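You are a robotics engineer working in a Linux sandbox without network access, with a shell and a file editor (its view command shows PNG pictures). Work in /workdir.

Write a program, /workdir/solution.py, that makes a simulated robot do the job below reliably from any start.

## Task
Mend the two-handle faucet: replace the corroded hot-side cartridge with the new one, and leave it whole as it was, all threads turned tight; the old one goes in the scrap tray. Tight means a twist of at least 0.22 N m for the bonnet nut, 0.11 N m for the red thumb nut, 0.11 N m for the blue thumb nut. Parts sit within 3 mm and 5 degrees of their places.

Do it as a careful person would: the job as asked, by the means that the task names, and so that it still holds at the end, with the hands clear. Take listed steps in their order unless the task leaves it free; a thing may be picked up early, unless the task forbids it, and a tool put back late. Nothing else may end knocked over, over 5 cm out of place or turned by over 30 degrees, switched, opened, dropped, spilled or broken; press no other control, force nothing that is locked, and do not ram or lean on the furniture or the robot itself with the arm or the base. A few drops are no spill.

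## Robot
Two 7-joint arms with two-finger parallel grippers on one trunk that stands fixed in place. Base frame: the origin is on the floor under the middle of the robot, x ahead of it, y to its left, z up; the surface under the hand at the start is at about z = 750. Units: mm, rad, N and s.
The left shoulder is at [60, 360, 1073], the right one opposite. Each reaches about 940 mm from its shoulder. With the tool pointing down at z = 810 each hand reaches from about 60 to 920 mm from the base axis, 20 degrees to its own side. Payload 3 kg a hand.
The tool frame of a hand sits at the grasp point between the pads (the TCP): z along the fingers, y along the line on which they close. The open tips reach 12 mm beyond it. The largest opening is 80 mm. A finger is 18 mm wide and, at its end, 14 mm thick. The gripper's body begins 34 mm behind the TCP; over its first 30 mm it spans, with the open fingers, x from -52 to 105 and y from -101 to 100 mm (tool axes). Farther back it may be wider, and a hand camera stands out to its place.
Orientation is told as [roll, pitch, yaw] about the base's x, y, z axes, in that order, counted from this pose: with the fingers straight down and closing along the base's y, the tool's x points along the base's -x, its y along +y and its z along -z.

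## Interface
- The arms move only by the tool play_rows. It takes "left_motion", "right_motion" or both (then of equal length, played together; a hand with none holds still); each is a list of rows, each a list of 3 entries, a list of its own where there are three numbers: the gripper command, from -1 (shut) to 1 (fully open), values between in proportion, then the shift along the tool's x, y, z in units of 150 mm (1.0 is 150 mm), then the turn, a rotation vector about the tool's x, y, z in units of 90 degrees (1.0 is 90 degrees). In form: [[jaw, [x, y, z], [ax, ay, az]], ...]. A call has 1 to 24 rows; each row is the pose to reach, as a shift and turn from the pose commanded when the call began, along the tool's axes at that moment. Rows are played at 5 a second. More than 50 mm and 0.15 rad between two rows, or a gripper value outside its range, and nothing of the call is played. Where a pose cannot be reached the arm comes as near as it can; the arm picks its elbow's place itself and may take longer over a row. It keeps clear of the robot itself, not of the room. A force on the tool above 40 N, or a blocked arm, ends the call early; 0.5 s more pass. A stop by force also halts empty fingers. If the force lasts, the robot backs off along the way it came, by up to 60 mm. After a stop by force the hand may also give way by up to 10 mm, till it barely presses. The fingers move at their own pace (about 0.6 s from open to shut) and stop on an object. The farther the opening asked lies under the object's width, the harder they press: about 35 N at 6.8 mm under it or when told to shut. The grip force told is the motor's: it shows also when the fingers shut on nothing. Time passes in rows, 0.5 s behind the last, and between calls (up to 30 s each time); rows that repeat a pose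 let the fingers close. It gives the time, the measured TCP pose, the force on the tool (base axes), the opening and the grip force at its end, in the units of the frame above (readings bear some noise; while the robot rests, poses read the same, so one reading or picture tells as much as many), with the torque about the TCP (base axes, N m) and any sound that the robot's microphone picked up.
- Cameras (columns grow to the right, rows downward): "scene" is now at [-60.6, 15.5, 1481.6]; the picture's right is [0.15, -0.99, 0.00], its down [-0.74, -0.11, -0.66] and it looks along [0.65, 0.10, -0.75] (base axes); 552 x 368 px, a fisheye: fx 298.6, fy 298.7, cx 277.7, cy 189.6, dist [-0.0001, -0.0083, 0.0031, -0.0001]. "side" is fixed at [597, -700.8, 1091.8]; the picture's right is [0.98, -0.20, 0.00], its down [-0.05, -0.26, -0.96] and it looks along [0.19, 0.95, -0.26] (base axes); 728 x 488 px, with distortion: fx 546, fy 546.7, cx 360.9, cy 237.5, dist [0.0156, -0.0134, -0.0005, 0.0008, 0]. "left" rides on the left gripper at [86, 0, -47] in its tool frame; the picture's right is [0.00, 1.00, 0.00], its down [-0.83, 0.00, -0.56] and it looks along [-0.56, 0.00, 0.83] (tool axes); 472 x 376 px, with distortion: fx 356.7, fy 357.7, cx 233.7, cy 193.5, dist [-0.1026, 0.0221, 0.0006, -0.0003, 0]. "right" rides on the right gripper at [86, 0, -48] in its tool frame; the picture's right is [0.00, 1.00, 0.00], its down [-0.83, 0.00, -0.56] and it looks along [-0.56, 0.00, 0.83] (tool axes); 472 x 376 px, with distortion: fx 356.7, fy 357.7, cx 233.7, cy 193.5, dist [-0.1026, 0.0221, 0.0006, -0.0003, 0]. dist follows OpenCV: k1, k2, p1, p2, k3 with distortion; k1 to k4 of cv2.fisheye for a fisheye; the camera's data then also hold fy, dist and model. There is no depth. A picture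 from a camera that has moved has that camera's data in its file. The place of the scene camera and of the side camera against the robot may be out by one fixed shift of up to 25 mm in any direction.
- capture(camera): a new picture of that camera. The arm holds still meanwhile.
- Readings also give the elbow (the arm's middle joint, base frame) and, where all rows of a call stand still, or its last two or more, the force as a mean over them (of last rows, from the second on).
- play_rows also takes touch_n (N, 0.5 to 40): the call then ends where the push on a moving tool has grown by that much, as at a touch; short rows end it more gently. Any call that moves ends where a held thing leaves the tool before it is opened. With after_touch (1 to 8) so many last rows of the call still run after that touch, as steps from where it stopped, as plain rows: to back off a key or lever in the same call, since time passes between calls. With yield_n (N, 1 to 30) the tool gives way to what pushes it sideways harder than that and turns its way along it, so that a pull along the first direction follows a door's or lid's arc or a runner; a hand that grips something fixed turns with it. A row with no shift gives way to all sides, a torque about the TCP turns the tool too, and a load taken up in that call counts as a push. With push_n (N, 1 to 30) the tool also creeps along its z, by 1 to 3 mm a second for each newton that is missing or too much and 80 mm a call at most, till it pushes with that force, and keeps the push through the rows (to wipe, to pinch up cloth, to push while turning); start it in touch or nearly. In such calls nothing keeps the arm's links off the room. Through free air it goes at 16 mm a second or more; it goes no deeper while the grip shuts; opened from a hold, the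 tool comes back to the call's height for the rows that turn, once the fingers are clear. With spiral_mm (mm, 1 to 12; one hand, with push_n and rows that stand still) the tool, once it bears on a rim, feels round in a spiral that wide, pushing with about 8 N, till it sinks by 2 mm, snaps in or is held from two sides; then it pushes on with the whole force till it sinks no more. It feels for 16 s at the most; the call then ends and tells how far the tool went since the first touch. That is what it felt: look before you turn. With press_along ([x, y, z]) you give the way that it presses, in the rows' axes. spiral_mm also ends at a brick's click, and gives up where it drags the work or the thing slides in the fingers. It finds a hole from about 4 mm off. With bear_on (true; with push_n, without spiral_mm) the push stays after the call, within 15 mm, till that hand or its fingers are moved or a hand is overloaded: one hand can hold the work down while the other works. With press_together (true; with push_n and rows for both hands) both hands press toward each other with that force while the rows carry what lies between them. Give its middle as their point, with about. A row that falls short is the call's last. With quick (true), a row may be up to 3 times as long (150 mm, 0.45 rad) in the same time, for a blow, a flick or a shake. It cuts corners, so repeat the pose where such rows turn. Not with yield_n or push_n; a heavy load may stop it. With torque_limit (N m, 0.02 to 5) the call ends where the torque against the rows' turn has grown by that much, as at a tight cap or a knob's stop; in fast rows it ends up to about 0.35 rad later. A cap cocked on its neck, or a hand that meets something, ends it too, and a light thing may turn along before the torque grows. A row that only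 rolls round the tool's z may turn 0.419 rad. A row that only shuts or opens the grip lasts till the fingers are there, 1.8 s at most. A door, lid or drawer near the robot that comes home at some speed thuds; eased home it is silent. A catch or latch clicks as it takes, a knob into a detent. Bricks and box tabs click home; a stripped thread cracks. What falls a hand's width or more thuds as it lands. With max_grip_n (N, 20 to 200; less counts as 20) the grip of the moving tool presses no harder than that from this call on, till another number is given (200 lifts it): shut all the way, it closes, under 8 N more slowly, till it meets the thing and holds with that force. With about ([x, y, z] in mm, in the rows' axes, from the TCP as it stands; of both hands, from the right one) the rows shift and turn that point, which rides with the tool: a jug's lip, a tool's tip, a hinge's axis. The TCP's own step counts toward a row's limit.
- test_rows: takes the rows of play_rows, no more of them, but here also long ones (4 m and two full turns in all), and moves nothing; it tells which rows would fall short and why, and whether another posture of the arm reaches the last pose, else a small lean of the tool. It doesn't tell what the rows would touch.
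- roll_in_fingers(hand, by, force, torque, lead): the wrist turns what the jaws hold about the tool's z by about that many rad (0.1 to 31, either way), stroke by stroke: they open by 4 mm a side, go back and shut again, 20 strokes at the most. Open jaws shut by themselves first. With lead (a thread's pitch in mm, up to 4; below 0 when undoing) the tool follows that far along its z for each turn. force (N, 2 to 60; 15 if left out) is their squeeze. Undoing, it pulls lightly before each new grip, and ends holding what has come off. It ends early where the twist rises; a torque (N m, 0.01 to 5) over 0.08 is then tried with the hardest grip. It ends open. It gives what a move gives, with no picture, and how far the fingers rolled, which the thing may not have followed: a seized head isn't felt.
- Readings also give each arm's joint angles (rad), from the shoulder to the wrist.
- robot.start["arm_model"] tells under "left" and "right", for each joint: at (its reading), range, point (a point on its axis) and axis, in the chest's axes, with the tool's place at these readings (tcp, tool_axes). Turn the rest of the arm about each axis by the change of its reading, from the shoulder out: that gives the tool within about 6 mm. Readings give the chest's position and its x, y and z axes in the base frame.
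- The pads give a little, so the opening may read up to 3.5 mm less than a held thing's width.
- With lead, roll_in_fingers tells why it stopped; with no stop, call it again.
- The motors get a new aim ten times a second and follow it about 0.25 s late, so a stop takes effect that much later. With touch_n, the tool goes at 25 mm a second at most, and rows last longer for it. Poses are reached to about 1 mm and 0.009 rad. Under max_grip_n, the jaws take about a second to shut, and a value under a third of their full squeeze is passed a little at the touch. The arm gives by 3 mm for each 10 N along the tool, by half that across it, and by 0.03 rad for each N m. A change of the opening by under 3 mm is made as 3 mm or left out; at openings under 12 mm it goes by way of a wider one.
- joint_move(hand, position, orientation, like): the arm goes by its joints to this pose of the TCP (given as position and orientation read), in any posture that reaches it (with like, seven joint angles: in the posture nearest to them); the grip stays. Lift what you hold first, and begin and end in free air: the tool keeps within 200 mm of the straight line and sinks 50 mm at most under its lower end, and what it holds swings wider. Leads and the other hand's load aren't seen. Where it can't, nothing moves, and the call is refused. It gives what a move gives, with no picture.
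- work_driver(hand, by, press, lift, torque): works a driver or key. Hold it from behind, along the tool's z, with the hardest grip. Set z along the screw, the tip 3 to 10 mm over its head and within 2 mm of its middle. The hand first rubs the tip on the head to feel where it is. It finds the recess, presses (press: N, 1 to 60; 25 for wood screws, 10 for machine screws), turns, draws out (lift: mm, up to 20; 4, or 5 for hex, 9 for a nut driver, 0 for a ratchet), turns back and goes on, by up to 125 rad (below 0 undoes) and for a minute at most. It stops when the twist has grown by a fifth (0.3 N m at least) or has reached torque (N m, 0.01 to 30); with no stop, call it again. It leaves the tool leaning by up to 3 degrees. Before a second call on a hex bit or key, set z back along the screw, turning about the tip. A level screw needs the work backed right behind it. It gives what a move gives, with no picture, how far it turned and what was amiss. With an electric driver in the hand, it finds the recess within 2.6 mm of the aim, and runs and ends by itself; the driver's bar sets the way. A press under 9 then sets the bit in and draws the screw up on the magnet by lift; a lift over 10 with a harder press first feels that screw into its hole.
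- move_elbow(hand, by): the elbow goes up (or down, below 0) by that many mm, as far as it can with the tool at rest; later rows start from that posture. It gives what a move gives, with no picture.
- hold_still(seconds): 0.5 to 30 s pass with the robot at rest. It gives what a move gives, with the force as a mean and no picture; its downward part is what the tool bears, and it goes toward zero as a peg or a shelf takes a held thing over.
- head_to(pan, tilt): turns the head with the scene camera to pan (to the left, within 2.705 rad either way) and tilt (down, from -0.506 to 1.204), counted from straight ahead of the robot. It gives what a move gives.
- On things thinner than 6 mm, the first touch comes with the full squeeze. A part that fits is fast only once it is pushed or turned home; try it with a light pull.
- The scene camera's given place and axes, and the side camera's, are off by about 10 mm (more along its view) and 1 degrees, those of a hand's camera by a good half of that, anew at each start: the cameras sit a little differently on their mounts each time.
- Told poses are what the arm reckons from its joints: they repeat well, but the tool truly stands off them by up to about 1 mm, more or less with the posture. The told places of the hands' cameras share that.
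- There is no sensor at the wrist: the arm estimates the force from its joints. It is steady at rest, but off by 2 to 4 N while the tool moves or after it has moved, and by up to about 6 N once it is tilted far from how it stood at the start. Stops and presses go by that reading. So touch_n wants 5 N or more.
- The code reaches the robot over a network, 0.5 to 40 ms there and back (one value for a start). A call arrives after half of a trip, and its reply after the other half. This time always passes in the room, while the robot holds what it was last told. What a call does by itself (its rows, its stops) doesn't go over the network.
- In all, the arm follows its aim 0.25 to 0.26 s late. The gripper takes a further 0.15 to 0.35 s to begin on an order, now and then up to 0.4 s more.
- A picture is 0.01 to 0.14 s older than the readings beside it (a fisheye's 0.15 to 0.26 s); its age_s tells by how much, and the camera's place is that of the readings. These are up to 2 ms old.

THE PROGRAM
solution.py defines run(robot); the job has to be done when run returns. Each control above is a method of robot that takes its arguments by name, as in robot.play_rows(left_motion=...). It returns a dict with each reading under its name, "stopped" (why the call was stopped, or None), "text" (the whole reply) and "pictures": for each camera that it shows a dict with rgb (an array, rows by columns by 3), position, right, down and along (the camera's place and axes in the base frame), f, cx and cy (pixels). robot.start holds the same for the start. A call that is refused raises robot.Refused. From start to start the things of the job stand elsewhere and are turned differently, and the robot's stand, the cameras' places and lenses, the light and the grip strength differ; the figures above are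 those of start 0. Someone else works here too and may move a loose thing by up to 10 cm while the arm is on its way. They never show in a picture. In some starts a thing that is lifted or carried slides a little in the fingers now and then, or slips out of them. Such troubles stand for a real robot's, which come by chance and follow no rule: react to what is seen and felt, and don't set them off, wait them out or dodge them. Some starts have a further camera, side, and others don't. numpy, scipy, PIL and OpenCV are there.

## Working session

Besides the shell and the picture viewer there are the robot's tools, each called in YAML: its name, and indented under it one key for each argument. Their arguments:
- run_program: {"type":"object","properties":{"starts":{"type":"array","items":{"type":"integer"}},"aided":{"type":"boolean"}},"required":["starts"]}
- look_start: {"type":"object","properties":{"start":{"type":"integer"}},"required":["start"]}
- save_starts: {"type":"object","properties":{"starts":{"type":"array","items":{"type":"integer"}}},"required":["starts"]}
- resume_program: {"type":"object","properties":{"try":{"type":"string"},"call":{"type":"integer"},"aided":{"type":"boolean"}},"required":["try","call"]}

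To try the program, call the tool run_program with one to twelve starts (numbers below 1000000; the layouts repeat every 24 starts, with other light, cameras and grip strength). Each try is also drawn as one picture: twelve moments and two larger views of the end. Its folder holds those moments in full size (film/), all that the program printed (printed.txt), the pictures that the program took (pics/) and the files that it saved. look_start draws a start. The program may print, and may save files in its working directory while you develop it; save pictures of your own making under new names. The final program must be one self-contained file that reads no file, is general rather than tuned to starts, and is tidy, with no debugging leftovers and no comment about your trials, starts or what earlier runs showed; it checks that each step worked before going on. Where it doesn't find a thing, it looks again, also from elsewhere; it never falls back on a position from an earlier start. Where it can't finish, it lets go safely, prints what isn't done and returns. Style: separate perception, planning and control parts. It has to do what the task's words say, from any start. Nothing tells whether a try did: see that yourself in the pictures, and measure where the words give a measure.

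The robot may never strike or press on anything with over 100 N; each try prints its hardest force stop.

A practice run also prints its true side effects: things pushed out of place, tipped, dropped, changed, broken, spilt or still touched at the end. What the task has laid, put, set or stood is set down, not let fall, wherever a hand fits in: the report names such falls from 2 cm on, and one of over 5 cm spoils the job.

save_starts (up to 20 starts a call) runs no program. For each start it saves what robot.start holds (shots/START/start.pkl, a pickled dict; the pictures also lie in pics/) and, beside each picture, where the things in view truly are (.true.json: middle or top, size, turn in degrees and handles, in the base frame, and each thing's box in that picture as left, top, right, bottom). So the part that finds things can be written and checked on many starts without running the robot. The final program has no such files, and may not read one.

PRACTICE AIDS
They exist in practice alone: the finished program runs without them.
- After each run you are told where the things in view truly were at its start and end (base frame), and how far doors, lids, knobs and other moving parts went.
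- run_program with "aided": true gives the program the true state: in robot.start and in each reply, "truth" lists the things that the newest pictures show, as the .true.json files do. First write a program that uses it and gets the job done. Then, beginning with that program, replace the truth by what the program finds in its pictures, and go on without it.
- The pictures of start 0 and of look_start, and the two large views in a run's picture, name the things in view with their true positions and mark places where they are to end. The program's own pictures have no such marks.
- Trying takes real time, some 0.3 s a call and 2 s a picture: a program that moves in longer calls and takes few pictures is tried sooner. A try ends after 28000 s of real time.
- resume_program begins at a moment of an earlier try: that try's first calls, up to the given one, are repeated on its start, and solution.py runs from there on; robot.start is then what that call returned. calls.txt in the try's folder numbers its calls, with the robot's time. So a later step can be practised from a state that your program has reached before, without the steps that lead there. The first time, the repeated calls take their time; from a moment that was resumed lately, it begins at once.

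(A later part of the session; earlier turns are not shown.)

run_program:
  starts: [136,137,138,139,140,141,142,143,144,145,146,147]
  aided: false

```text
start 136: the program ran to its end; ended at 836 s after 621 calls; force stops 0; side effects: none; picture: runs/034_start136/film.png
truly, at the start (base frame, mm): two-handle faucet middle [730.0, 60.0, 816.0], turned -90.0 degrees; new cartridge middle [751.0, 283.0, 790.0], turned -3.0 degrees; trim cover middle [773.0, 162.0, 818.0], turned -90.0 degrees; faucet handle middle [773.0, 162.0, 852.0], turned -90.0 degrees; trim cover middle [773.0, -42.0, 818.0], turned -90.0 degrees; faucet handle middle [773.0, -42.0, 852.0], turned -90.0 degrees; red thumb nut middle [773.0, 162.0, 874.0], turned -90.0 degrees; blue thumb nut middle [773.0, -42.0, 874.0], turned -90.0 degrees; scrap tray inside top [740.0, -180.0, 754.0], turned -90.0 degrees; scrap tray middle [740.0, -180.0, 761.0], turned -90.0 degrees
truly, at the end (base frame, mm): two-handle faucet middle [730.0, 61.0, 816.0], turned -90.0 degrees; new cartridge middle [772.0, 162.0, 838.0], turned -2.0 degrees; trim cover middle [773.0, 163.0, 818.0], turned -90.0 degrees; faucet handle middle [772.0, 162.0, 852.0], turned -91.0 degrees; trim cover middle [773.0, -41.0, 818.0], turned -90.0 degrees; faucet handle middle [773.0, -41.0, 852.0], turned -90.0 degrees; red thumb nut middle [772.0, 163.0, 874.0], turned 159.0 degrees; blue thumb nut middle [773.0, -41.0, 874.0], turned -102.0 degrees; corroded hot-side cartridge middle [733.0, -179.0, 790.0], turned -89.0 degrees; scrap tray inside top [740.0, -180.0, 754.0], turned -90.0 degrees
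truly, parts that move: brown carton back bottom flap turns from 90 (shut) to 0 (open) degrees: 0 at the start, 0 to 0 on the way, 0 at the end; brown carton front bottom flap turns from 90 (shut) to 0 (open) degrees: 0 at the start, 0 to 0 on the way, 0 at the end; brown carton left bottom flap turns from 90 (shut) to 0 (open) degrees: 0 at the start, 0 to 0 on the way, 0 at the end
The faucet is mended and the old cartridge is in the scrap tray.

start 137: the program ran to its end; ended at 846 s after 621 calls; force stops 0; side effects: none; picture: runs/034_start137/film.png
truly, at the start (base frame, mm): two-handle faucet middle [730.0, 60.0, 816.0], turned -90.0 degrees; new cartridge middle [754.0, 308.0, 790.0], turned 11.0 degrees; trim cover middle [773.0, 162.0, 818.0], turned -90.0 degrees; faucet handle middle [773.0, 162.0, 852.0], turned -90.0 degrees; trim cover middle [773.0, -42.0, 818.0], turned -90.0 degrees; faucet handle middle [773.0, -42.0, 852.0], turned -90.0 degrees; red thumb nut middle [773.0, 162.0, 874.0], turned -90.0 degrees; blue thumb nut middle [773.0, -42.0, 874.0], turned -90.0 degrees; scrap tray inside top [740.0, -180.0, 754.0], turned -90.0 degrees; spares dish middle [754.0, 308.0, 757.0], turned -79.0 degrees; scrap tray middle [740.0, -180.0, 761.0], turned -90.0 degrees
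truly, at the end (base frame, mm): two-handle faucet middle [730.0, 61.0, 816.0], turned -90.0 degrees; new cartridge middle [771.0, 163.0, 838.0], turned 11.0 degrees; trim cover middle [772.0, 164.0, 818.0], turned -91.0 degrees; faucet handle middle [771.0, 164.0, 852.0], turned -90.0 degrees; trim cover middle [773.0, -40.0, 818.0], turned -90.0 degrees; faucet handle middle [773.0, -40.0, 852.0], turned -90.0 degrees; red thumb nut middle [772.0, 163.0, 874.0], turned 158.0 degrees; blue thumb nut middle [773.0, -40.0, 874.0], turned -105.0 degrees; corroded hot-side cartridge middle [734.0, -181.0, 790.0], turned -90.0 degrees; scrap tray inside top [740.0, -180.0, 754.0], turned -90.0 degrees
truly, parts that move: brown carton back bottom flap turns from 90 (shut) to 0 (open) degrees: 0 at the start, 0 to 0 on the way, 0 at the end; brown carton front bottom flap turns from 90 (shut) to 0 (open) degrees: 0 at the start, 0 to 0 on the way, 0 at the end; brown carton left bottom flap turns from 90 (shut) to 0 (open) degrees: 0 at the start, 0 to 0 on the way, 0 at the end
The faucet is mended and the old cartridge is in the scrap tray.

start 138: the program ran to its end; ended at 828 s after 619 calls; force stops 0; side effects: none; picture: runs/034_start138/film.png
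truly, at the start (base frame, mm): two-handle faucet middle [730.0, 60.0, 816.0], turned -90.0 degrees; new cartridge middle [769.0, 304.0, 790.0], turned 27.0 degrees; trim cover middle [773.0, 162.0, 818.0], turned -90.0 degrees; faucet handle middle [773.0, 162.0, 852.0], turned -90.0 degrees; trim cover middle [773.0, -42.0, 818.0], turned -90.0 degrees; faucet handle middle [773.0, -42.0, 852.0], turned -90.0 degrees; red thumb nut middle [773.0, 162.0, 874.0], turned -90.0 degrees; blue thumb nut middle [773.0, -42.0, 874.0], turned -90.0 degrees; scrap tray inside top [740.0, -180.0, 754.0], turned -90.0 degrees; scrap tray middle [740.0, -180.0, 761.0], turned -90.0 degrees; spares dish middle [769.0, 304.0, 757.0], turned -63.0 degrees
truly, at the end (base frame, mm): two-handle faucet middle [730.0, 60.0, 816.0], turned -90.0 degrees; new cartridge middle [773.0, 161.0, 838.0], turned 27.0 degrees; trim cover middle [774.0, 162.0, 818.0], turned -90.0 degrees; faucet handle middle [773.0, 161.0, 852.0], turned -91.0 degrees; trim cover middle [773.0, -41.0, 818.0], turned -90.0 degrees; faucet handle middle [773.0, -41.0, 852.0], turned -90.0 degrees; red thumb nut middle [773.0, 162.0, 874.0], turned 155.0 degrees; blue thumb nut middle [773.0, -41.0, 874.0], turned -107.0 degrees; corroded hot-side cartridge middle [736.0, -180.0, 790.0], turned -90.0 degrees; scrap tray inside top [740.0, -180.0, 754.0], turned -90.0 degrees
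truly, parts that move: brown carton back bottom flap turns from 90 (shut) to 0 (open) degrees: 0 at the start, 0 to 0 on the way, 0 at the end; brown carton front bottom flap turns from 90 (shut) to 0 (open) degrees: 0 at the start, 0 to 0 on the way, 0 at the end; brown carton left bottom flap turns from 90 (shut) to 0 (open) degrees: 0 at the start, 0 to 0 on the way, 0 at the end
The faucet is mended and the old cartridge is in the scrap tray.

start 139: the program ran to its end; ended at 821 s after 619 calls; force stops 0; side effects: none; picture: runs/034_start139/film.png
truly, at the start (base frame, mm): two-handle faucet middle [730.0, 10.0, 816.0], turned -90.0 degrees; new cartridge middle [756.0, 235.0, 790.0], turned 3.0 degrees; trim cover middle [773.0, 112.0, 818.0], turned -90.0 degrees; faucet handle middle [773.0, 112.0, 852.0], turned -90.0 degrees; trim cover middle [773.0, -92.0, 818.0], turned -90.0 degrees; faucet handle middle [773.0, -92.0, 852.0], turned -90.0 degrees; red thumb nut middle [773.0, 112.0, 874.0], turned -90.0 degrees; blue thumb nut middle [773.0, -92.0, 874.0], turned -90.0 degrees; scrap tray inside top [740.0, -230.0, 754.0], turned -90.0 degrees; spares dish middle [756.0, 235.0, 757.0], turned -87.0 degrees
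truly, at the end (base frame, mm): two-handle faucet middle [729.0, 10.0, 816.0], turned -90.0 degrees; new cartridge middle [772.0, 112.0, 838.0], turned 3.0 degrees; trim cover middle [771.0, 113.0, 818.0], turned -90.0 degrees; faucet handle middle [771.0, 112.0, 852.0], turned -91.0 degrees; trim cover middle [772.0, -91.0, 818.0], turned -90.0 degrees; faucet handle middle [773.0, -91.0, 852.0], turned -90.0 degrees; red thumb nut middle [772.0, 112.0, 874.0], turned 155.0 degrees; blue thumb nut middle [773.0, -91.0, 874.0], turned -102.0 degrees; corroded hot-side cartridge middle [738.0, -230.0, 790.0], turned -90.0 degrees; scrap tray inside top [740.0, -230.0, 754.0], turned -90.0 degrees
truly, parts that move: brown carton back bottom flap turns from 90 (shut) to 0 (open) degrees: 0 at the start, 0 to 0 on the way, 0 at the end; brown carton right bottom flap turns from 90 (shut) to 0 (open) degrees: -0 at the start, -0 to -0 on the way, -0 at the end; brown carton front bottom flap turns from 90 (shut) to 0 (open) degrees: 0 at the start, 0 to 0 on the way, 0 at the end; brown carton left bottom flap turns from 90 (shut) to 0 (open) degrees: 0 at the start, 0 to 0 on the way, 0 at the end
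The faucet is mended and the old cartridge is in the scrap tray.

start 140: the program ran to its end; ended at 895 s after 650 calls; force stops 0; side effects: none; picture: runs/034_start140/film.png
truly, at the start (base frame, mm): two-handle faucet middle [730.0, 60.0, 816.0], turned -90.0 degrees; new cartridge middle [770.0, 306.0, 790.0], turned -8.0 degrees; trim cover middle [773.0, 162.0, 818.0], turned -90.0 degrees; faucet handle middle [773.0, 162.0, 852.0], turned -90.0 degrees; trim cover middle [773.0, -42.0, 818.0], turned -90.0 degrees; faucet handle middle [773.0, -42.0, 852.0], turned -90.0 degrees; red thumb nut middle [773.0, 162.0, 874.0], turned -90.0 degrees; blue thumb nut middle [773.0, -42.0, 874.0], turned -90.0 degrees; scrap tray inside top [740.0, -180.0, 754.0], turned -90.0 degrees; scrap tray middle [740.0, -180.0, 761.0], turned -90.0 degrees; spares dish middle [770.0, 306.0, 757.0], turned -98.0 degrees
truly, at the end (base frame, mm): two-handle faucet middle [732.0, 62.0, 816.0], turned -91.0 degrees; new cartridge middle [776.0, 162.0, 838.0], turned -9.0 degrees; trim cover middle [777.0, 163.0, 818.0], turned -90.0 degrees; faucet handle middle [777.0, 162.0, 852.0], turned -89.0 degrees; trim cover middle [775.0, -40.0, 818.0], turned -91.0 degrees; faucet handle middle [774.0, -40.0, 852.0], turned -91.0 degrees; red thumb nut middle [776.0, 163.0, 874.0], turned 162.0 degrees; blue thumb nut middle [774.0, -40.0, 874.0], turned -105.0 degrees; corroded hot-side cartridge middle [735.0, -181.0, 790.0], turned -90.0 degrees; scrap tray inside top [740.0, -180.0, 754.0], turned -90.0 degrees
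truly, parts that move: brown carton back bottom flap turns from 90 (shut) to 0 (open) degrees: 0 at the start, 0 to 0 on the way, 0 at the end; brown carton front bottom flap turns from 90 (shut) to 0 (open) degrees: 0 at the start, 0 to 0 on the way, 0 at the end; brown carton left bottom flap turns from 90 (shut) to 0 (open) degrees: 0 at the start, 0 to 0 on the way, 0 at the end
While trying to fit the handle: the handle is no longer in its place.
The faucet is mended and the old cartridge is in the scrap tray.

start 141: the program ran to its end; ended at 826 s after 621 calls; force stops 0; side effects: none; picture: runs/034_start141/film.png
truly, at the start (base frame, mm): two-handle faucet middle [730.0, 10.0, 816.0], turned -90.0 degrees; new cartridge middle [765.0, 255.0, 790.0], turned -12.0 degrees; trim cover middle [773.0, 112.0, 818.0], turned -90.0 degrees; faucet handle middle [773.0, 112.0, 852.0], turned -90.0 degrees; trim cover middle [773.0, -92.0, 818.0], turned -90.0 degrees; faucet handle middle [773.0, -92.0, 852.0], turned -90.0 degrees; red thumb nut middle [773.0, 112.0, 874.0], turned -90.0 degrees; blue thumb nut middle [773.0, -92.0, 874.0], turned -90.0 degrees; scrap tray inside top [740.0, -230.0, 754.0], turned -90.0 degrees; spares dish middle [765.0, 255.0, 757.0], turned -102.0 degrees; scrap tray middle [740.0, -230.0, 761.0], turned -90.0 degrees
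truly, at the end (base frame, mm): two-handle faucet middle [730.0, 10.0, 816.0], turned -90.0 degrees; new cartridge middle [772.0, 111.0, 838.0], turned -11.0 degrees; trim cover middle [773.0, 112.0, 818.0], turned -90.0 degrees; faucet handle middle [773.0, 111.0, 852.0], turned -90.0 degrees; trim cover middle [773.0, -91.0, 818.0], turned -90.0 degrees; faucet handle middle [773.0, -91.0, 852.0], turned -90.0 degrees; red thumb nut middle [772.0, 112.0, 874.0], turned 155.0 degrees; blue thumb nut middle [773.0, -91.0, 874.0], turned -101.0 degrees; corroded hot-side cartridge middle [735.0, -231.0, 790.0], turned -90.0 degrees; scrap tray inside top [740.0, -230.0, 754.0], turned -90.0 degrees
truly, parts that move: brown carton back bottom flap turns from 90 (shut) to 0 (open) degrees: 0 at the start, 0 to 0 on the way, 0 at the end; brown carton front bottom flap turns from 90 (shut) to 0 (open) degrees: 0 at the start, 0 to 0 on the way, 0 at the end; brown carton left bottom flap turns from 90 (shut) to 0 (open) degrees: 0 at the start, 0 to 0 on the way, 0 at the end
The faucet is mended and the old cartridge is in the scrap tray.

start 142: the program ran to its end; ended at 839 s after 621 calls; force stops 0; side effects: none; picture: runs/034_start142/film.png
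truly, at the start (base frame, mm): two-handle faucet middle [730.0, -40.0, 816.0], turned -90.0 degrees; new cartridge middle [766.0, 205.0, 790.0], turned -1.0 degrees; trim cover middle [773.0, 62.0, 818.0], turned -90.0 degrees; faucet handle middle [773.0, 62.0, 852.0], turned -90.0 degrees; trim cover middle [773.0, -142.0, 818.0], turned -90.0 degrees; faucet handle middle [773.0, -142.0, 852.0], turned -90.0 degrees; red thumb nut middle [773.0, 62.0, 874.0], turned -90.0 degrees; blue thumb nut middle [773.0, -142.0, 874.0], turned -90.0 degrees; scrap tray inside top [740.0, -280.0, 754.0], turned -90.0 degrees; scrap tray middle [740.0, -280.0, 761.0], turned -90.0 degrees; spares dish middle [766.0, 205.0, 757.0], turned -91.0 degrees
truly, at the end (base frame, mm): two-handle faucet middle [731.0, -39.0, 816.0], turned -90.0 degrees; new cartridge middle [774.0, 63.0, 838.0], turned -2.0 degrees; trim cover middle [775.0, 62.0, 818.0], turned -90.0 degrees; faucet handle middle [775.0, 63.0, 852.0], turned -91.0 degrees; trim cover middle [773.0, -140.0, 818.0], turned -90.0 degrees; faucet handle middle [773.0, -140.0, 852.0], turned -91.0 degrees; red thumb nut middle [774.0, 63.0, 874.0], turned 156.0 degrees; blue thumb nut middle [773.0, -140.0, 874.0], turned -103.0 degrees; corroded hot-side cartridge middle [735.0, -282.0, 790.0], turned -91.0 degrees; scrap tray inside top [740.0, -280.0, 754.0], turned -90.0 degrees
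truly, parts that move: brown carton back bottom flap turns from 90 (shut) to 0 (open) degrees: 0 at the start, 0 to 0 on the way, 0 at the end; brown carton front bottom flap turns from 90 (shut) to 0 (open) degrees: 0 at the start, 0 to 0 on the way, 0 at the end; brown carton left bottom flap turns from 90 (shut) to 0 (open) degrees: 0 at the start, 0 to 0 on the way, 0 at the end
The faucet is mended and the old cartridge is in the scrap tray.

start 143: the program ran to its end; ended at 1497 s after 872 calls; force stops 0; side effects: none; picture: runs/034_start143/film.png
truly, at the start (base frame, mm): two-handle faucet middle [730.0, 10.0, 816.0], turned -90.0 degrees; new cartridge middle [768.0, 264.0, 790.0], turned -8.0 degrees; trim cover middle [773.0, 112.0, 818.0], turned -90.0 degrees; faucet handle middle [773.0, 112.0, 852.0], turned -90.0 degrees; trim cover middle [773.0, -92.0, 818.0], turned -90.0 degrees; faucet handle middle [773.0, -92.0, 852.0], turned -90.0 degrees; red thumb nut middle [773.0, 112.0, 874.0], turned -90.0 degrees; blue thumb nut middle [773.0, -92.0, 874.0], turned -90.0 degrees; scrap tray inside top [740.0, -230.0, 754.0], turned -90.0 degrees; scrap tray middle [740.0, -230.0, 761.0], turned -90.0 degrees; spares dish middle [768.0, 264.0, 757.0], turned -98.0 degrees
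truly, at the end (base frame, mm): two-handle faucet middle [727.0, 10.0, 816.0], turned -89.0 degrees; new cartridge middle [767.0, 112.0, 838.0], turned 128.0 degrees; trim cover middle [767.0, 112.0, 818.0], turned -93.0 degrees; faucet handle middle [767.0, 112.0, 852.0], turned -90.0 degrees; trim cover middle [772.0, -91.0, 818.0], turned -89.0 degrees; faucet handle middle [772.0, -91.0, 852.0], turned -89.0 degrees; red thumb nut middle [768.0, 112.0, 874.0], turned 155.0 degrees; blue thumb nut middle [772.0, -91.0, 874.0], turned -99.0 degrees; corroded hot-side cartridge middle [734.0, -230.0, 790.0], turned -89.0 degrees; scrap tray inside top [740.0, -230.0, 754.0], turned -90.0 degrees
truly, parts that move: brown carton back bottom flap turns from 90 (shut) to 0 (open) degrees: 0 at the start, 0 to 0 on the way, 0 at the end; brown carton front bottom flap turns from 90 (shut) to 0 (open) degrees: 0 at the start, 0 to 0 on the way, 0 at the end; brown carton left bottom flap turns from 90 (shut) to 0 (open) degrees: 0 at the start, 0 to 0 on the way, 0 at the end
While trying to fit the new cartridge: the new cartridge has slipped out of the fingers.
While trying to fit the new cartridge: something is in the way of the fingers at the new cartridge.
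While trying to fit the new cartridge: something is in the way of the fingers at the new cartridge.
While trying to fit the new cartridge: something is in the way of the fingers at the new cartridge.
While trying to fit the bonnet nut: the bonnet nut does not go home.
The faucet is mended and the old cartridge is in the scrap tray.

start 144: the program ran to its end; ended at 889 s after 655 calls; force stops 0; side effects: none; picture: runs/034_start144/film.png
truly, at the start (base frame, mm): two-handle faucet middle [730.0, 60.0, 816.0], turned -90.0 degrees; new cartridge middle [773.0, 296.0, 790.0], turned -3.0 degrees; trim cover middle [773.0, 162.0, 818.0], turned -90.0 degrees; faucet handle middle [773.0, 162.0, 852.0], turned -90.0 degrees; trim cover middle [773.0, -42.0, 818.0], turned -90.0 degrees; faucet handle middle [773.0, -42.0, 852.0], turned -90.0 degrees; red thumb nut middle [773.0, 162.0, 874.0], turned -90.0 degrees; blue thumb nut middle [773.0, -42.0, 874.0], turned -90.0 degrees; scrap tray inside top [740.0, -180.0, 754.0], turned -90.0 degrees; scrap tray middle [740.0, -180.0, 761.0], turned -90.0 degrees; spares dish middle [773.0, 296.0, 757.0], turned -93.0 degrees
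truly, at the end (base frame, mm): two-handle faucet middle [730.0, 61.0, 816.0], turned -90.0 degrees; new cartridge middle [773.0, 163.0, 838.0], turned -3.0 degrees; trim cover middle [773.0, 163.0, 818.0], turned -90.0 degrees; faucet handle middle [772.0, 164.0, 852.0], turned -90.0 degrees; trim cover middle [774.0, -40.0, 818.0], turned -90.0 degrees; faucet handle middle [773.0, -40.0, 852.0], turned -90.0 degrees; red thumb nut middle [773.0, 163.0, 874.0], turned 157.0 degrees; blue thumb nut middle [773.0, -40.0, 874.0], turned -107.0 degrees; corroded hot-side cartridge middle [735.0, -181.0, 790.0], turned -90.0 degrees; scrap tray inside top [740.0, -180.0, 754.0], turned -90.0 degrees
truly, parts that move: brown carton back bottom flap turns from 90 (shut) to 0 (open) degrees: 0 at the start, 0 to 0 on the way, 0 at the end; brown carton front bottom flap turns from 90 (shut) to 0 (open) degrees: 0 at the start, 0 to 0 on the way, 0 at the end; brown carton left bottom flap turns from 90 (shut) to 0 (open) degrees: 0 at the start, 0 to 0 on the way, 0 at the end
While trying to take off the trim cover: the trim cover is stuck.
While trying to take off the trim cover: the trim cover is stuck.
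The faucet is mended and the old cartridge is in the scrap tray.

start 145: the program ran to its end; ended at 870 s after 651 calls; force stops 0; side effects: none; picture: runs/034_start145/film.png
truly, at the start (base frame, mm): two-handle faucet middle [730.0, 60.0, 816.0], turned -90.0 degrees; new cartridge middle [746.0, 286.0, 790.0], turned -5.0 degrees; trim cover middle [773.0, 162.0, 818.0], turned -90.0 degrees; faucet handle middle [773.0, 162.0, 852.0], turned -90.0 degrees; trim cover middle [773.0, -42.0, 818.0], turned -90.0 degrees; faucet handle middle [773.0, -42.0, 852.0], turned -90.0 degrees; red thumb nut middle [773.0, 162.0, 874.0], turned -90.0 degrees; blue thumb nut middle [773.0, -42.0, 874.0], turned -90.0 degrees; scrap tray inside top [740.0, -180.0, 754.0], turned -90.0 degrees; spares dish middle [746.0, 286.0, 757.0], turned -95.0 degrees; scrap tray middle [740.0, -180.0, 761.0], turned -90.0 degrees
truly, at the end (base frame, mm): two-handle faucet middle [731.0, 60.0, 816.0], turned -90.0 degrees; new cartridge middle [774.0, 161.0, 838.0], turned -6.0 degrees; trim cover middle [773.0, 162.0, 818.0], turned -90.0 degrees; faucet handle middle [773.0, 161.0, 852.0], turned -75.0 degrees; trim cover middle [773.0, -41.0, 818.0], turned -90.0 degrees; faucet handle middle [773.0, -41.0, 852.0], turned -90.0 degrees; red thumb nut middle [774.0, 162.0, 874.0], turned 158.0 degrees; blue thumb nut middle [773.0, -41.0, 874.0], turned -107.0 degrees; corroded hot-side cartridge middle [737.0, -181.0, 790.0], turned -90.0 degrees; scrap tray inside top [740.0, -180.0, 754.0], turned -90.0 degrees
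truly, parts that move: brown carton back bottom flap turns from 90 (shut) to 0 (open) degrees: 0 at the start, 0 to 0 on the way, 0 at the end; brown carton front bottom flap turns from 90 (shut) to 0 (open) degrees: 0 at the start, 0 to 0 on the way, 0 at the end; brown carton left bottom flap turns from 90 (shut) to 0 (open) degrees: 0 at the start, 0 to 0 on the way, 0 at the end
While trying to fit the handle: the handle is no longer in its place.
The faucet is mended and the old cartridge is in the scrap tray.

start 146: the program ran to its end; ended at 835 s after 627 calls; force stops 0; side effects: none; picture: runs/034_start146/film.png
truly, at the start (base frame, mm): two-handle faucet middle [730.0, 60.0, 816.0], turned -90.0 degrees; new cartridge middle [771.0, 292.0, 790.0], turned -1.0 degrees; trim cover middle [773.0, 162.0, 818.0], turned -90.0 degrees; faucet handle middle [773.0, 162.0, 852.0], turned -90.0 degrees; trim cover middle [773.0, -42.0, 818.0], turned -90.0 degrees; faucet handle middle [773.0, -42.0, 852.0], turned -90.0 degrees; red thumb nut middle [773.0, 162.0, 874.0], turned -90.0 degrees; blue thumb nut middle [773.0, -42.0, 874.0], turned -90.0 degrees; scrap tray inside top [740.0, -180.0, 754.0], turned -90.0 degrees; scrap tray middle [740.0, -180.0, 761.0], turned -90.0 degrees
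truly, at the end (base frame, mm): two-handle faucet middle [732.0, 62.0, 816.0], turned -91.0 degrees; new cartridge middle [775.0, 163.0, 838.0], turned -1.0 degrees; trim cover middle [776.0, 163.0, 818.0], turned -90.0 degrees; faucet handle middle [776.0, 163.0, 852.0], turned -91.0 degrees; trim cover middle [774.0, -40.0, 818.0], turned -91.0 degrees; faucet handle middle [774.0, -40.0, 852.0], turned -91.0 degrees; red thumb nut middle [776.0, 163.0, 874.0], turned 155.0 degrees; blue thumb nut middle [774.0, -40.0, 874.0], turned -107.0 degrees; corroded hot-side cartridge middle [734.0, -182.0, 790.0], turned -91.0 degrees; scrap tray inside top [740.0, -180.0, 754.0], turned -90.0 degrees
truly, parts that move: brown carton back bottom flap turns from 90 (shut) to 0 (open) degrees: 0 at the start, 0 to 0 on the way, 0 at the end; brown carton front bottom flap turns from 90 (shut) to 0 (open) degrees: 0 at the start, 0 to 0 on the way, 0 at the end; brown carton left bottom flap turns from 90 (shut) to 0 (open) degrees: 0 at the start, 0 to 0 on the way, 0 at the end
The faucet is mended and the old cartridge is in the scrap tray.

start 147: the program ran to its end; ended at 849 s after 622 calls; force stops 0; side effects: none; picture: runs/034_start147/film.png
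truly, at the start (base frame, mm): two-handle faucet middle [730.0, 60.0, 816.0], turned -90.0 degrees; new cartridge middle [758.0, 302.0, 790.0], turned 28.0 degrees; trim cover middle [773.0, 162.0, 818.0], turned -90.0 degrees; faucet handle middle [773.0, 162.0, 852.0], turned -90.0 degrees; trim cover middle [773.0, -42.0, 818.0], turned -90.0 degrees; faucet handle middle [773.0, -42.0, 852.0], turned -90.0 degrees; red thumb nut middle [773.0, 162.0, 874.0], turned -90.0 degrees; blue thumb nut middle [773.0, -42.0, 874.0], turned -90.0 degrees; scrap tray inside top [740.0, -180.0, 754.0], turned -90.0 degrees; scrap tray middle [740.0, -180.0, 761.0], turned -90.0 degrees; spares dish middle [758.0, 302.0, 757.0], turned -62.0 degrees
truly, at the end (base frame, mm): two-handle faucet middle [730.0, 61.0, 816.0], turned -90.0 degrees; new cartridge middle [772.0, 163.0, 838.0], turned 28.0 degrees; trim cover middle [771.0, 163.0, 818.0], turned -90.0 degrees; faucet handle middle [771.0, 163.0, 852.0], turned -90.0 degrees; trim cover middle [773.0, -40.0, 818.0], turned -90.0 degrees; faucet handle middle [773.0, -40.0, 852.0], turned -90.0 degrees; red thumb nut middle [772.0, 163.0, 874.0], turned 158.0 degrees; blue thumb nut middle [773.0, -40.0, 874.0], turned -103.0 degrees; corroded hot-side cartridge middle [736.0, -180.0, 790.0], turned -90.0 degrees; scrap tray inside top [740.0, -180.0, 754.0], turned -90.0 degrees
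truly, parts that move: brown carton back bottom flap turns from 90 (shut) to 0 (open) degrees: 0 at the start, 0 to 0 on the way, 0 at the end; brown carton front bottom flap turns from 90 (shut) to 0 (open) degrees: 0 at the start, 0 to 0 on the way, 0 at the end; brown carton left bottom flap turns from 90 (shut) to 0 (open) degrees: 0 at the start, 0 to 0 on the way, 0 at the end
The faucet is mended and the old cartridge is in the scrap tray.
```

View /workdir/runs/034_start145/film.png

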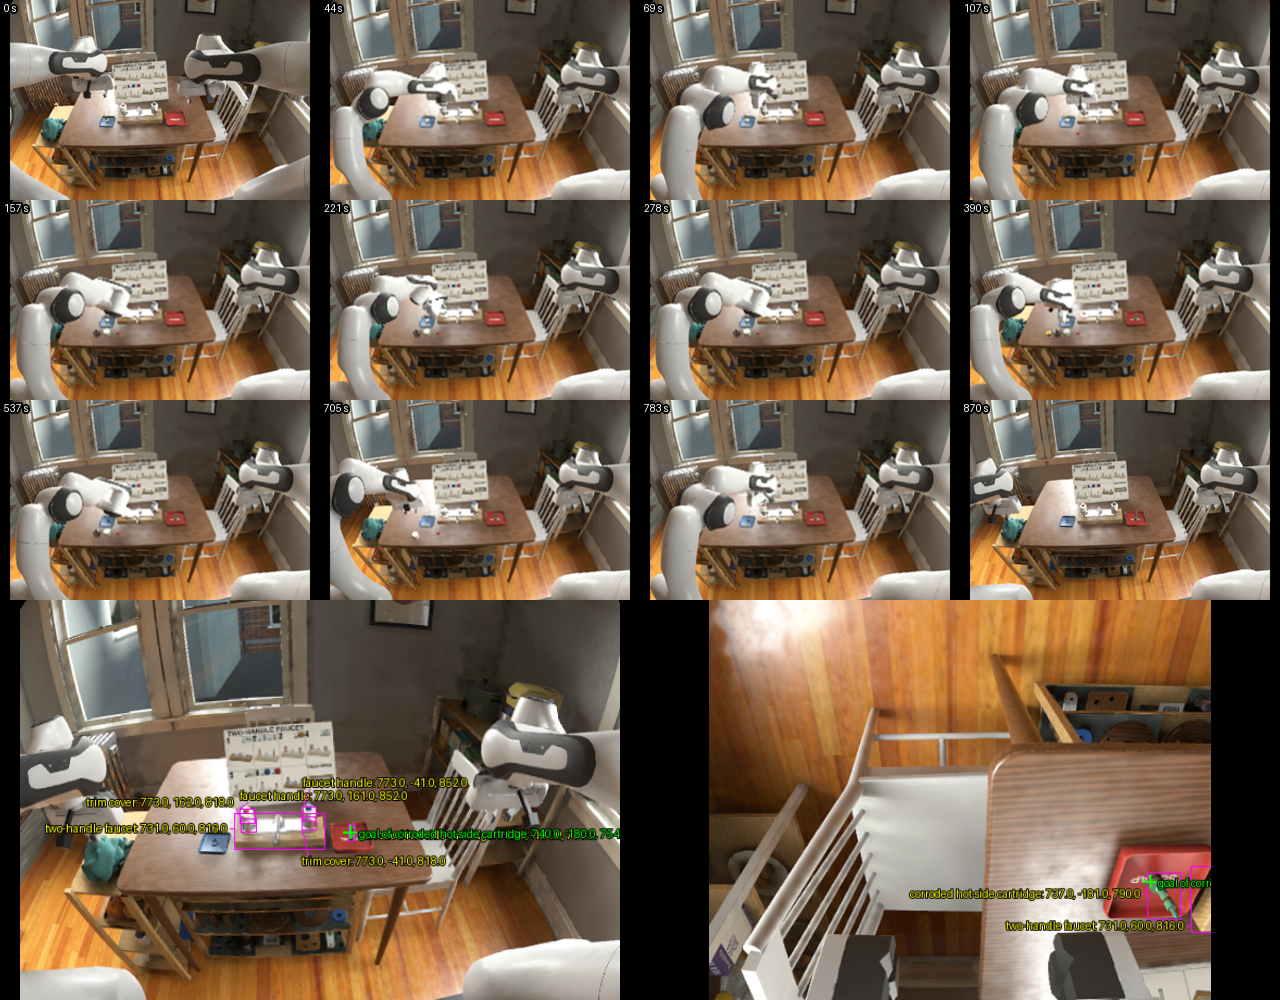

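```bash
cd /workdir && cat src/7_job.py
```

```text
# ======================================================================================
# The job
# ======================================================================================

class Job:
    def __init__(self, robot):
        self.robot, self.bench = robot, Bench()
        self.left, self.right = (Fitter(Arm(robot, side, self.bench)) for side in ("left", "right"))

    def steps(self):
        off, on = (RED_NUT, HANDLE, COVER, BONNET, OLD_CARTRIDGE), (NEW_CARTRIDGE, BONNET, COVER, HANDLE)
        return [
            ("find the faucet", self.find_faucet),
            ("find the new cartridge", self.find_new_cartridge),
            *((f"take off the {part.name}", partial(self.left.take_off, part)) for part in off),
            ("put the old cartridge in the scrap tray", self.scrap_old_cartridge),
            *((f"fit the {part.name}", partial(self.left.put_on, part)) for part in on),
            ("fit the red thumb nut", self.fit_red_nut),
            ("make sure that the blue thumb nut is tight", self.tighten_blue_nut),
        ]

    def find_faucet(self):
        self.right.arm.rest()
        self.left.scout.find_faucet([self.robot.start["pictures"][side] for side in ("left", "right")])

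    def find_new_cartridge(self):
        floor = self.left.scout.find_vessel(DISH, self.bench.place(240, 0))
        self.bench.lies[NEW_CARTRIDGE] = Lie.upright(NEW_CARTRIDGE.shape, floor)
        self.left.scout.locate(NEW_CARTRIDGE)

    def scrap_old_cartridge(self):
        """The left hand has stood the old cartridge on the table; the right hand takes it from there."""
        bench, left, right, part = self.bench, self.left, self.right, OLD_CARTRIDGE

        def out_of_reach():
            return bench.on_faucet(part) or right.arm.overreach(bench.lies[part].middle) > -15

        if not right.scout.calibrated or out_of_reach():
            left.take_off(part)
            if out_of_reach():
                left.pick_up(part)
                left.park()
                left.stand_ready(part)
        left.arm.rest()
        if not right.scout.calibrated:
            foot = bench.lies[part].foot
            bench.lies[part] = Lie.upright(part.shape, right.scout.calibrate(part.standing, foot, lambda _: foot[2]))
        right.put_in(part, TRAY, bench.place(-240, 30))
        right.arm.rest()
        bench.note_taken(part)

    def fit_red_nut(self):
        bench = self.bench
        self.left.put_on(RED_NUT)
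        if abs(self.left.scout.feel_top(bench.hot) - bench.table - FAUCET_HEIGHT) > 1.5:
            raise Trouble("the red thumb nut stands at another height than before")

    def tighten_blue_nut(self):
        fitter, other = (self.left, self.right) if self.bench.cold[1] > 0 else (self.right, self.left)
        other.arm.rest()
        fitter.grip_fitted(BLUE_NUT, np.mean(fitter.stroke_range(BLUE_NUT)) + 30)
        fitter.tighten(BLUE_NUT)
        fitter.arm.let_go()

    def clear_hands(self):
        self.left.withdraw()
        self.right.withdraw()

    def persist(self, name, step):
        """Does the step; after a mishap it clears the hands and begins it anew. Gives whether it has worked."""
        for attempt in range(ATTEMPTS):
            try:
                if attempt:
                    self.clear_hands()
                step()
                return True
            except (Trouble, self.robot.Refused) as trouble:
                print(f"While trying to {name}: {trouble}.")
        return False


def run(robot):
    job = Job(robot)
    steps = job.steps()
    while steps and job.persist(*steps[0]):
        steps.pop(0)
    job.persist("take the hands away", job.clear_hands)
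    if steps:
        print("Not done: " + "; ".join(name for name, _ in steps) + ".")
    else:
        print("The faucet is mended and the old cartridge is in the scrap tray.")
```

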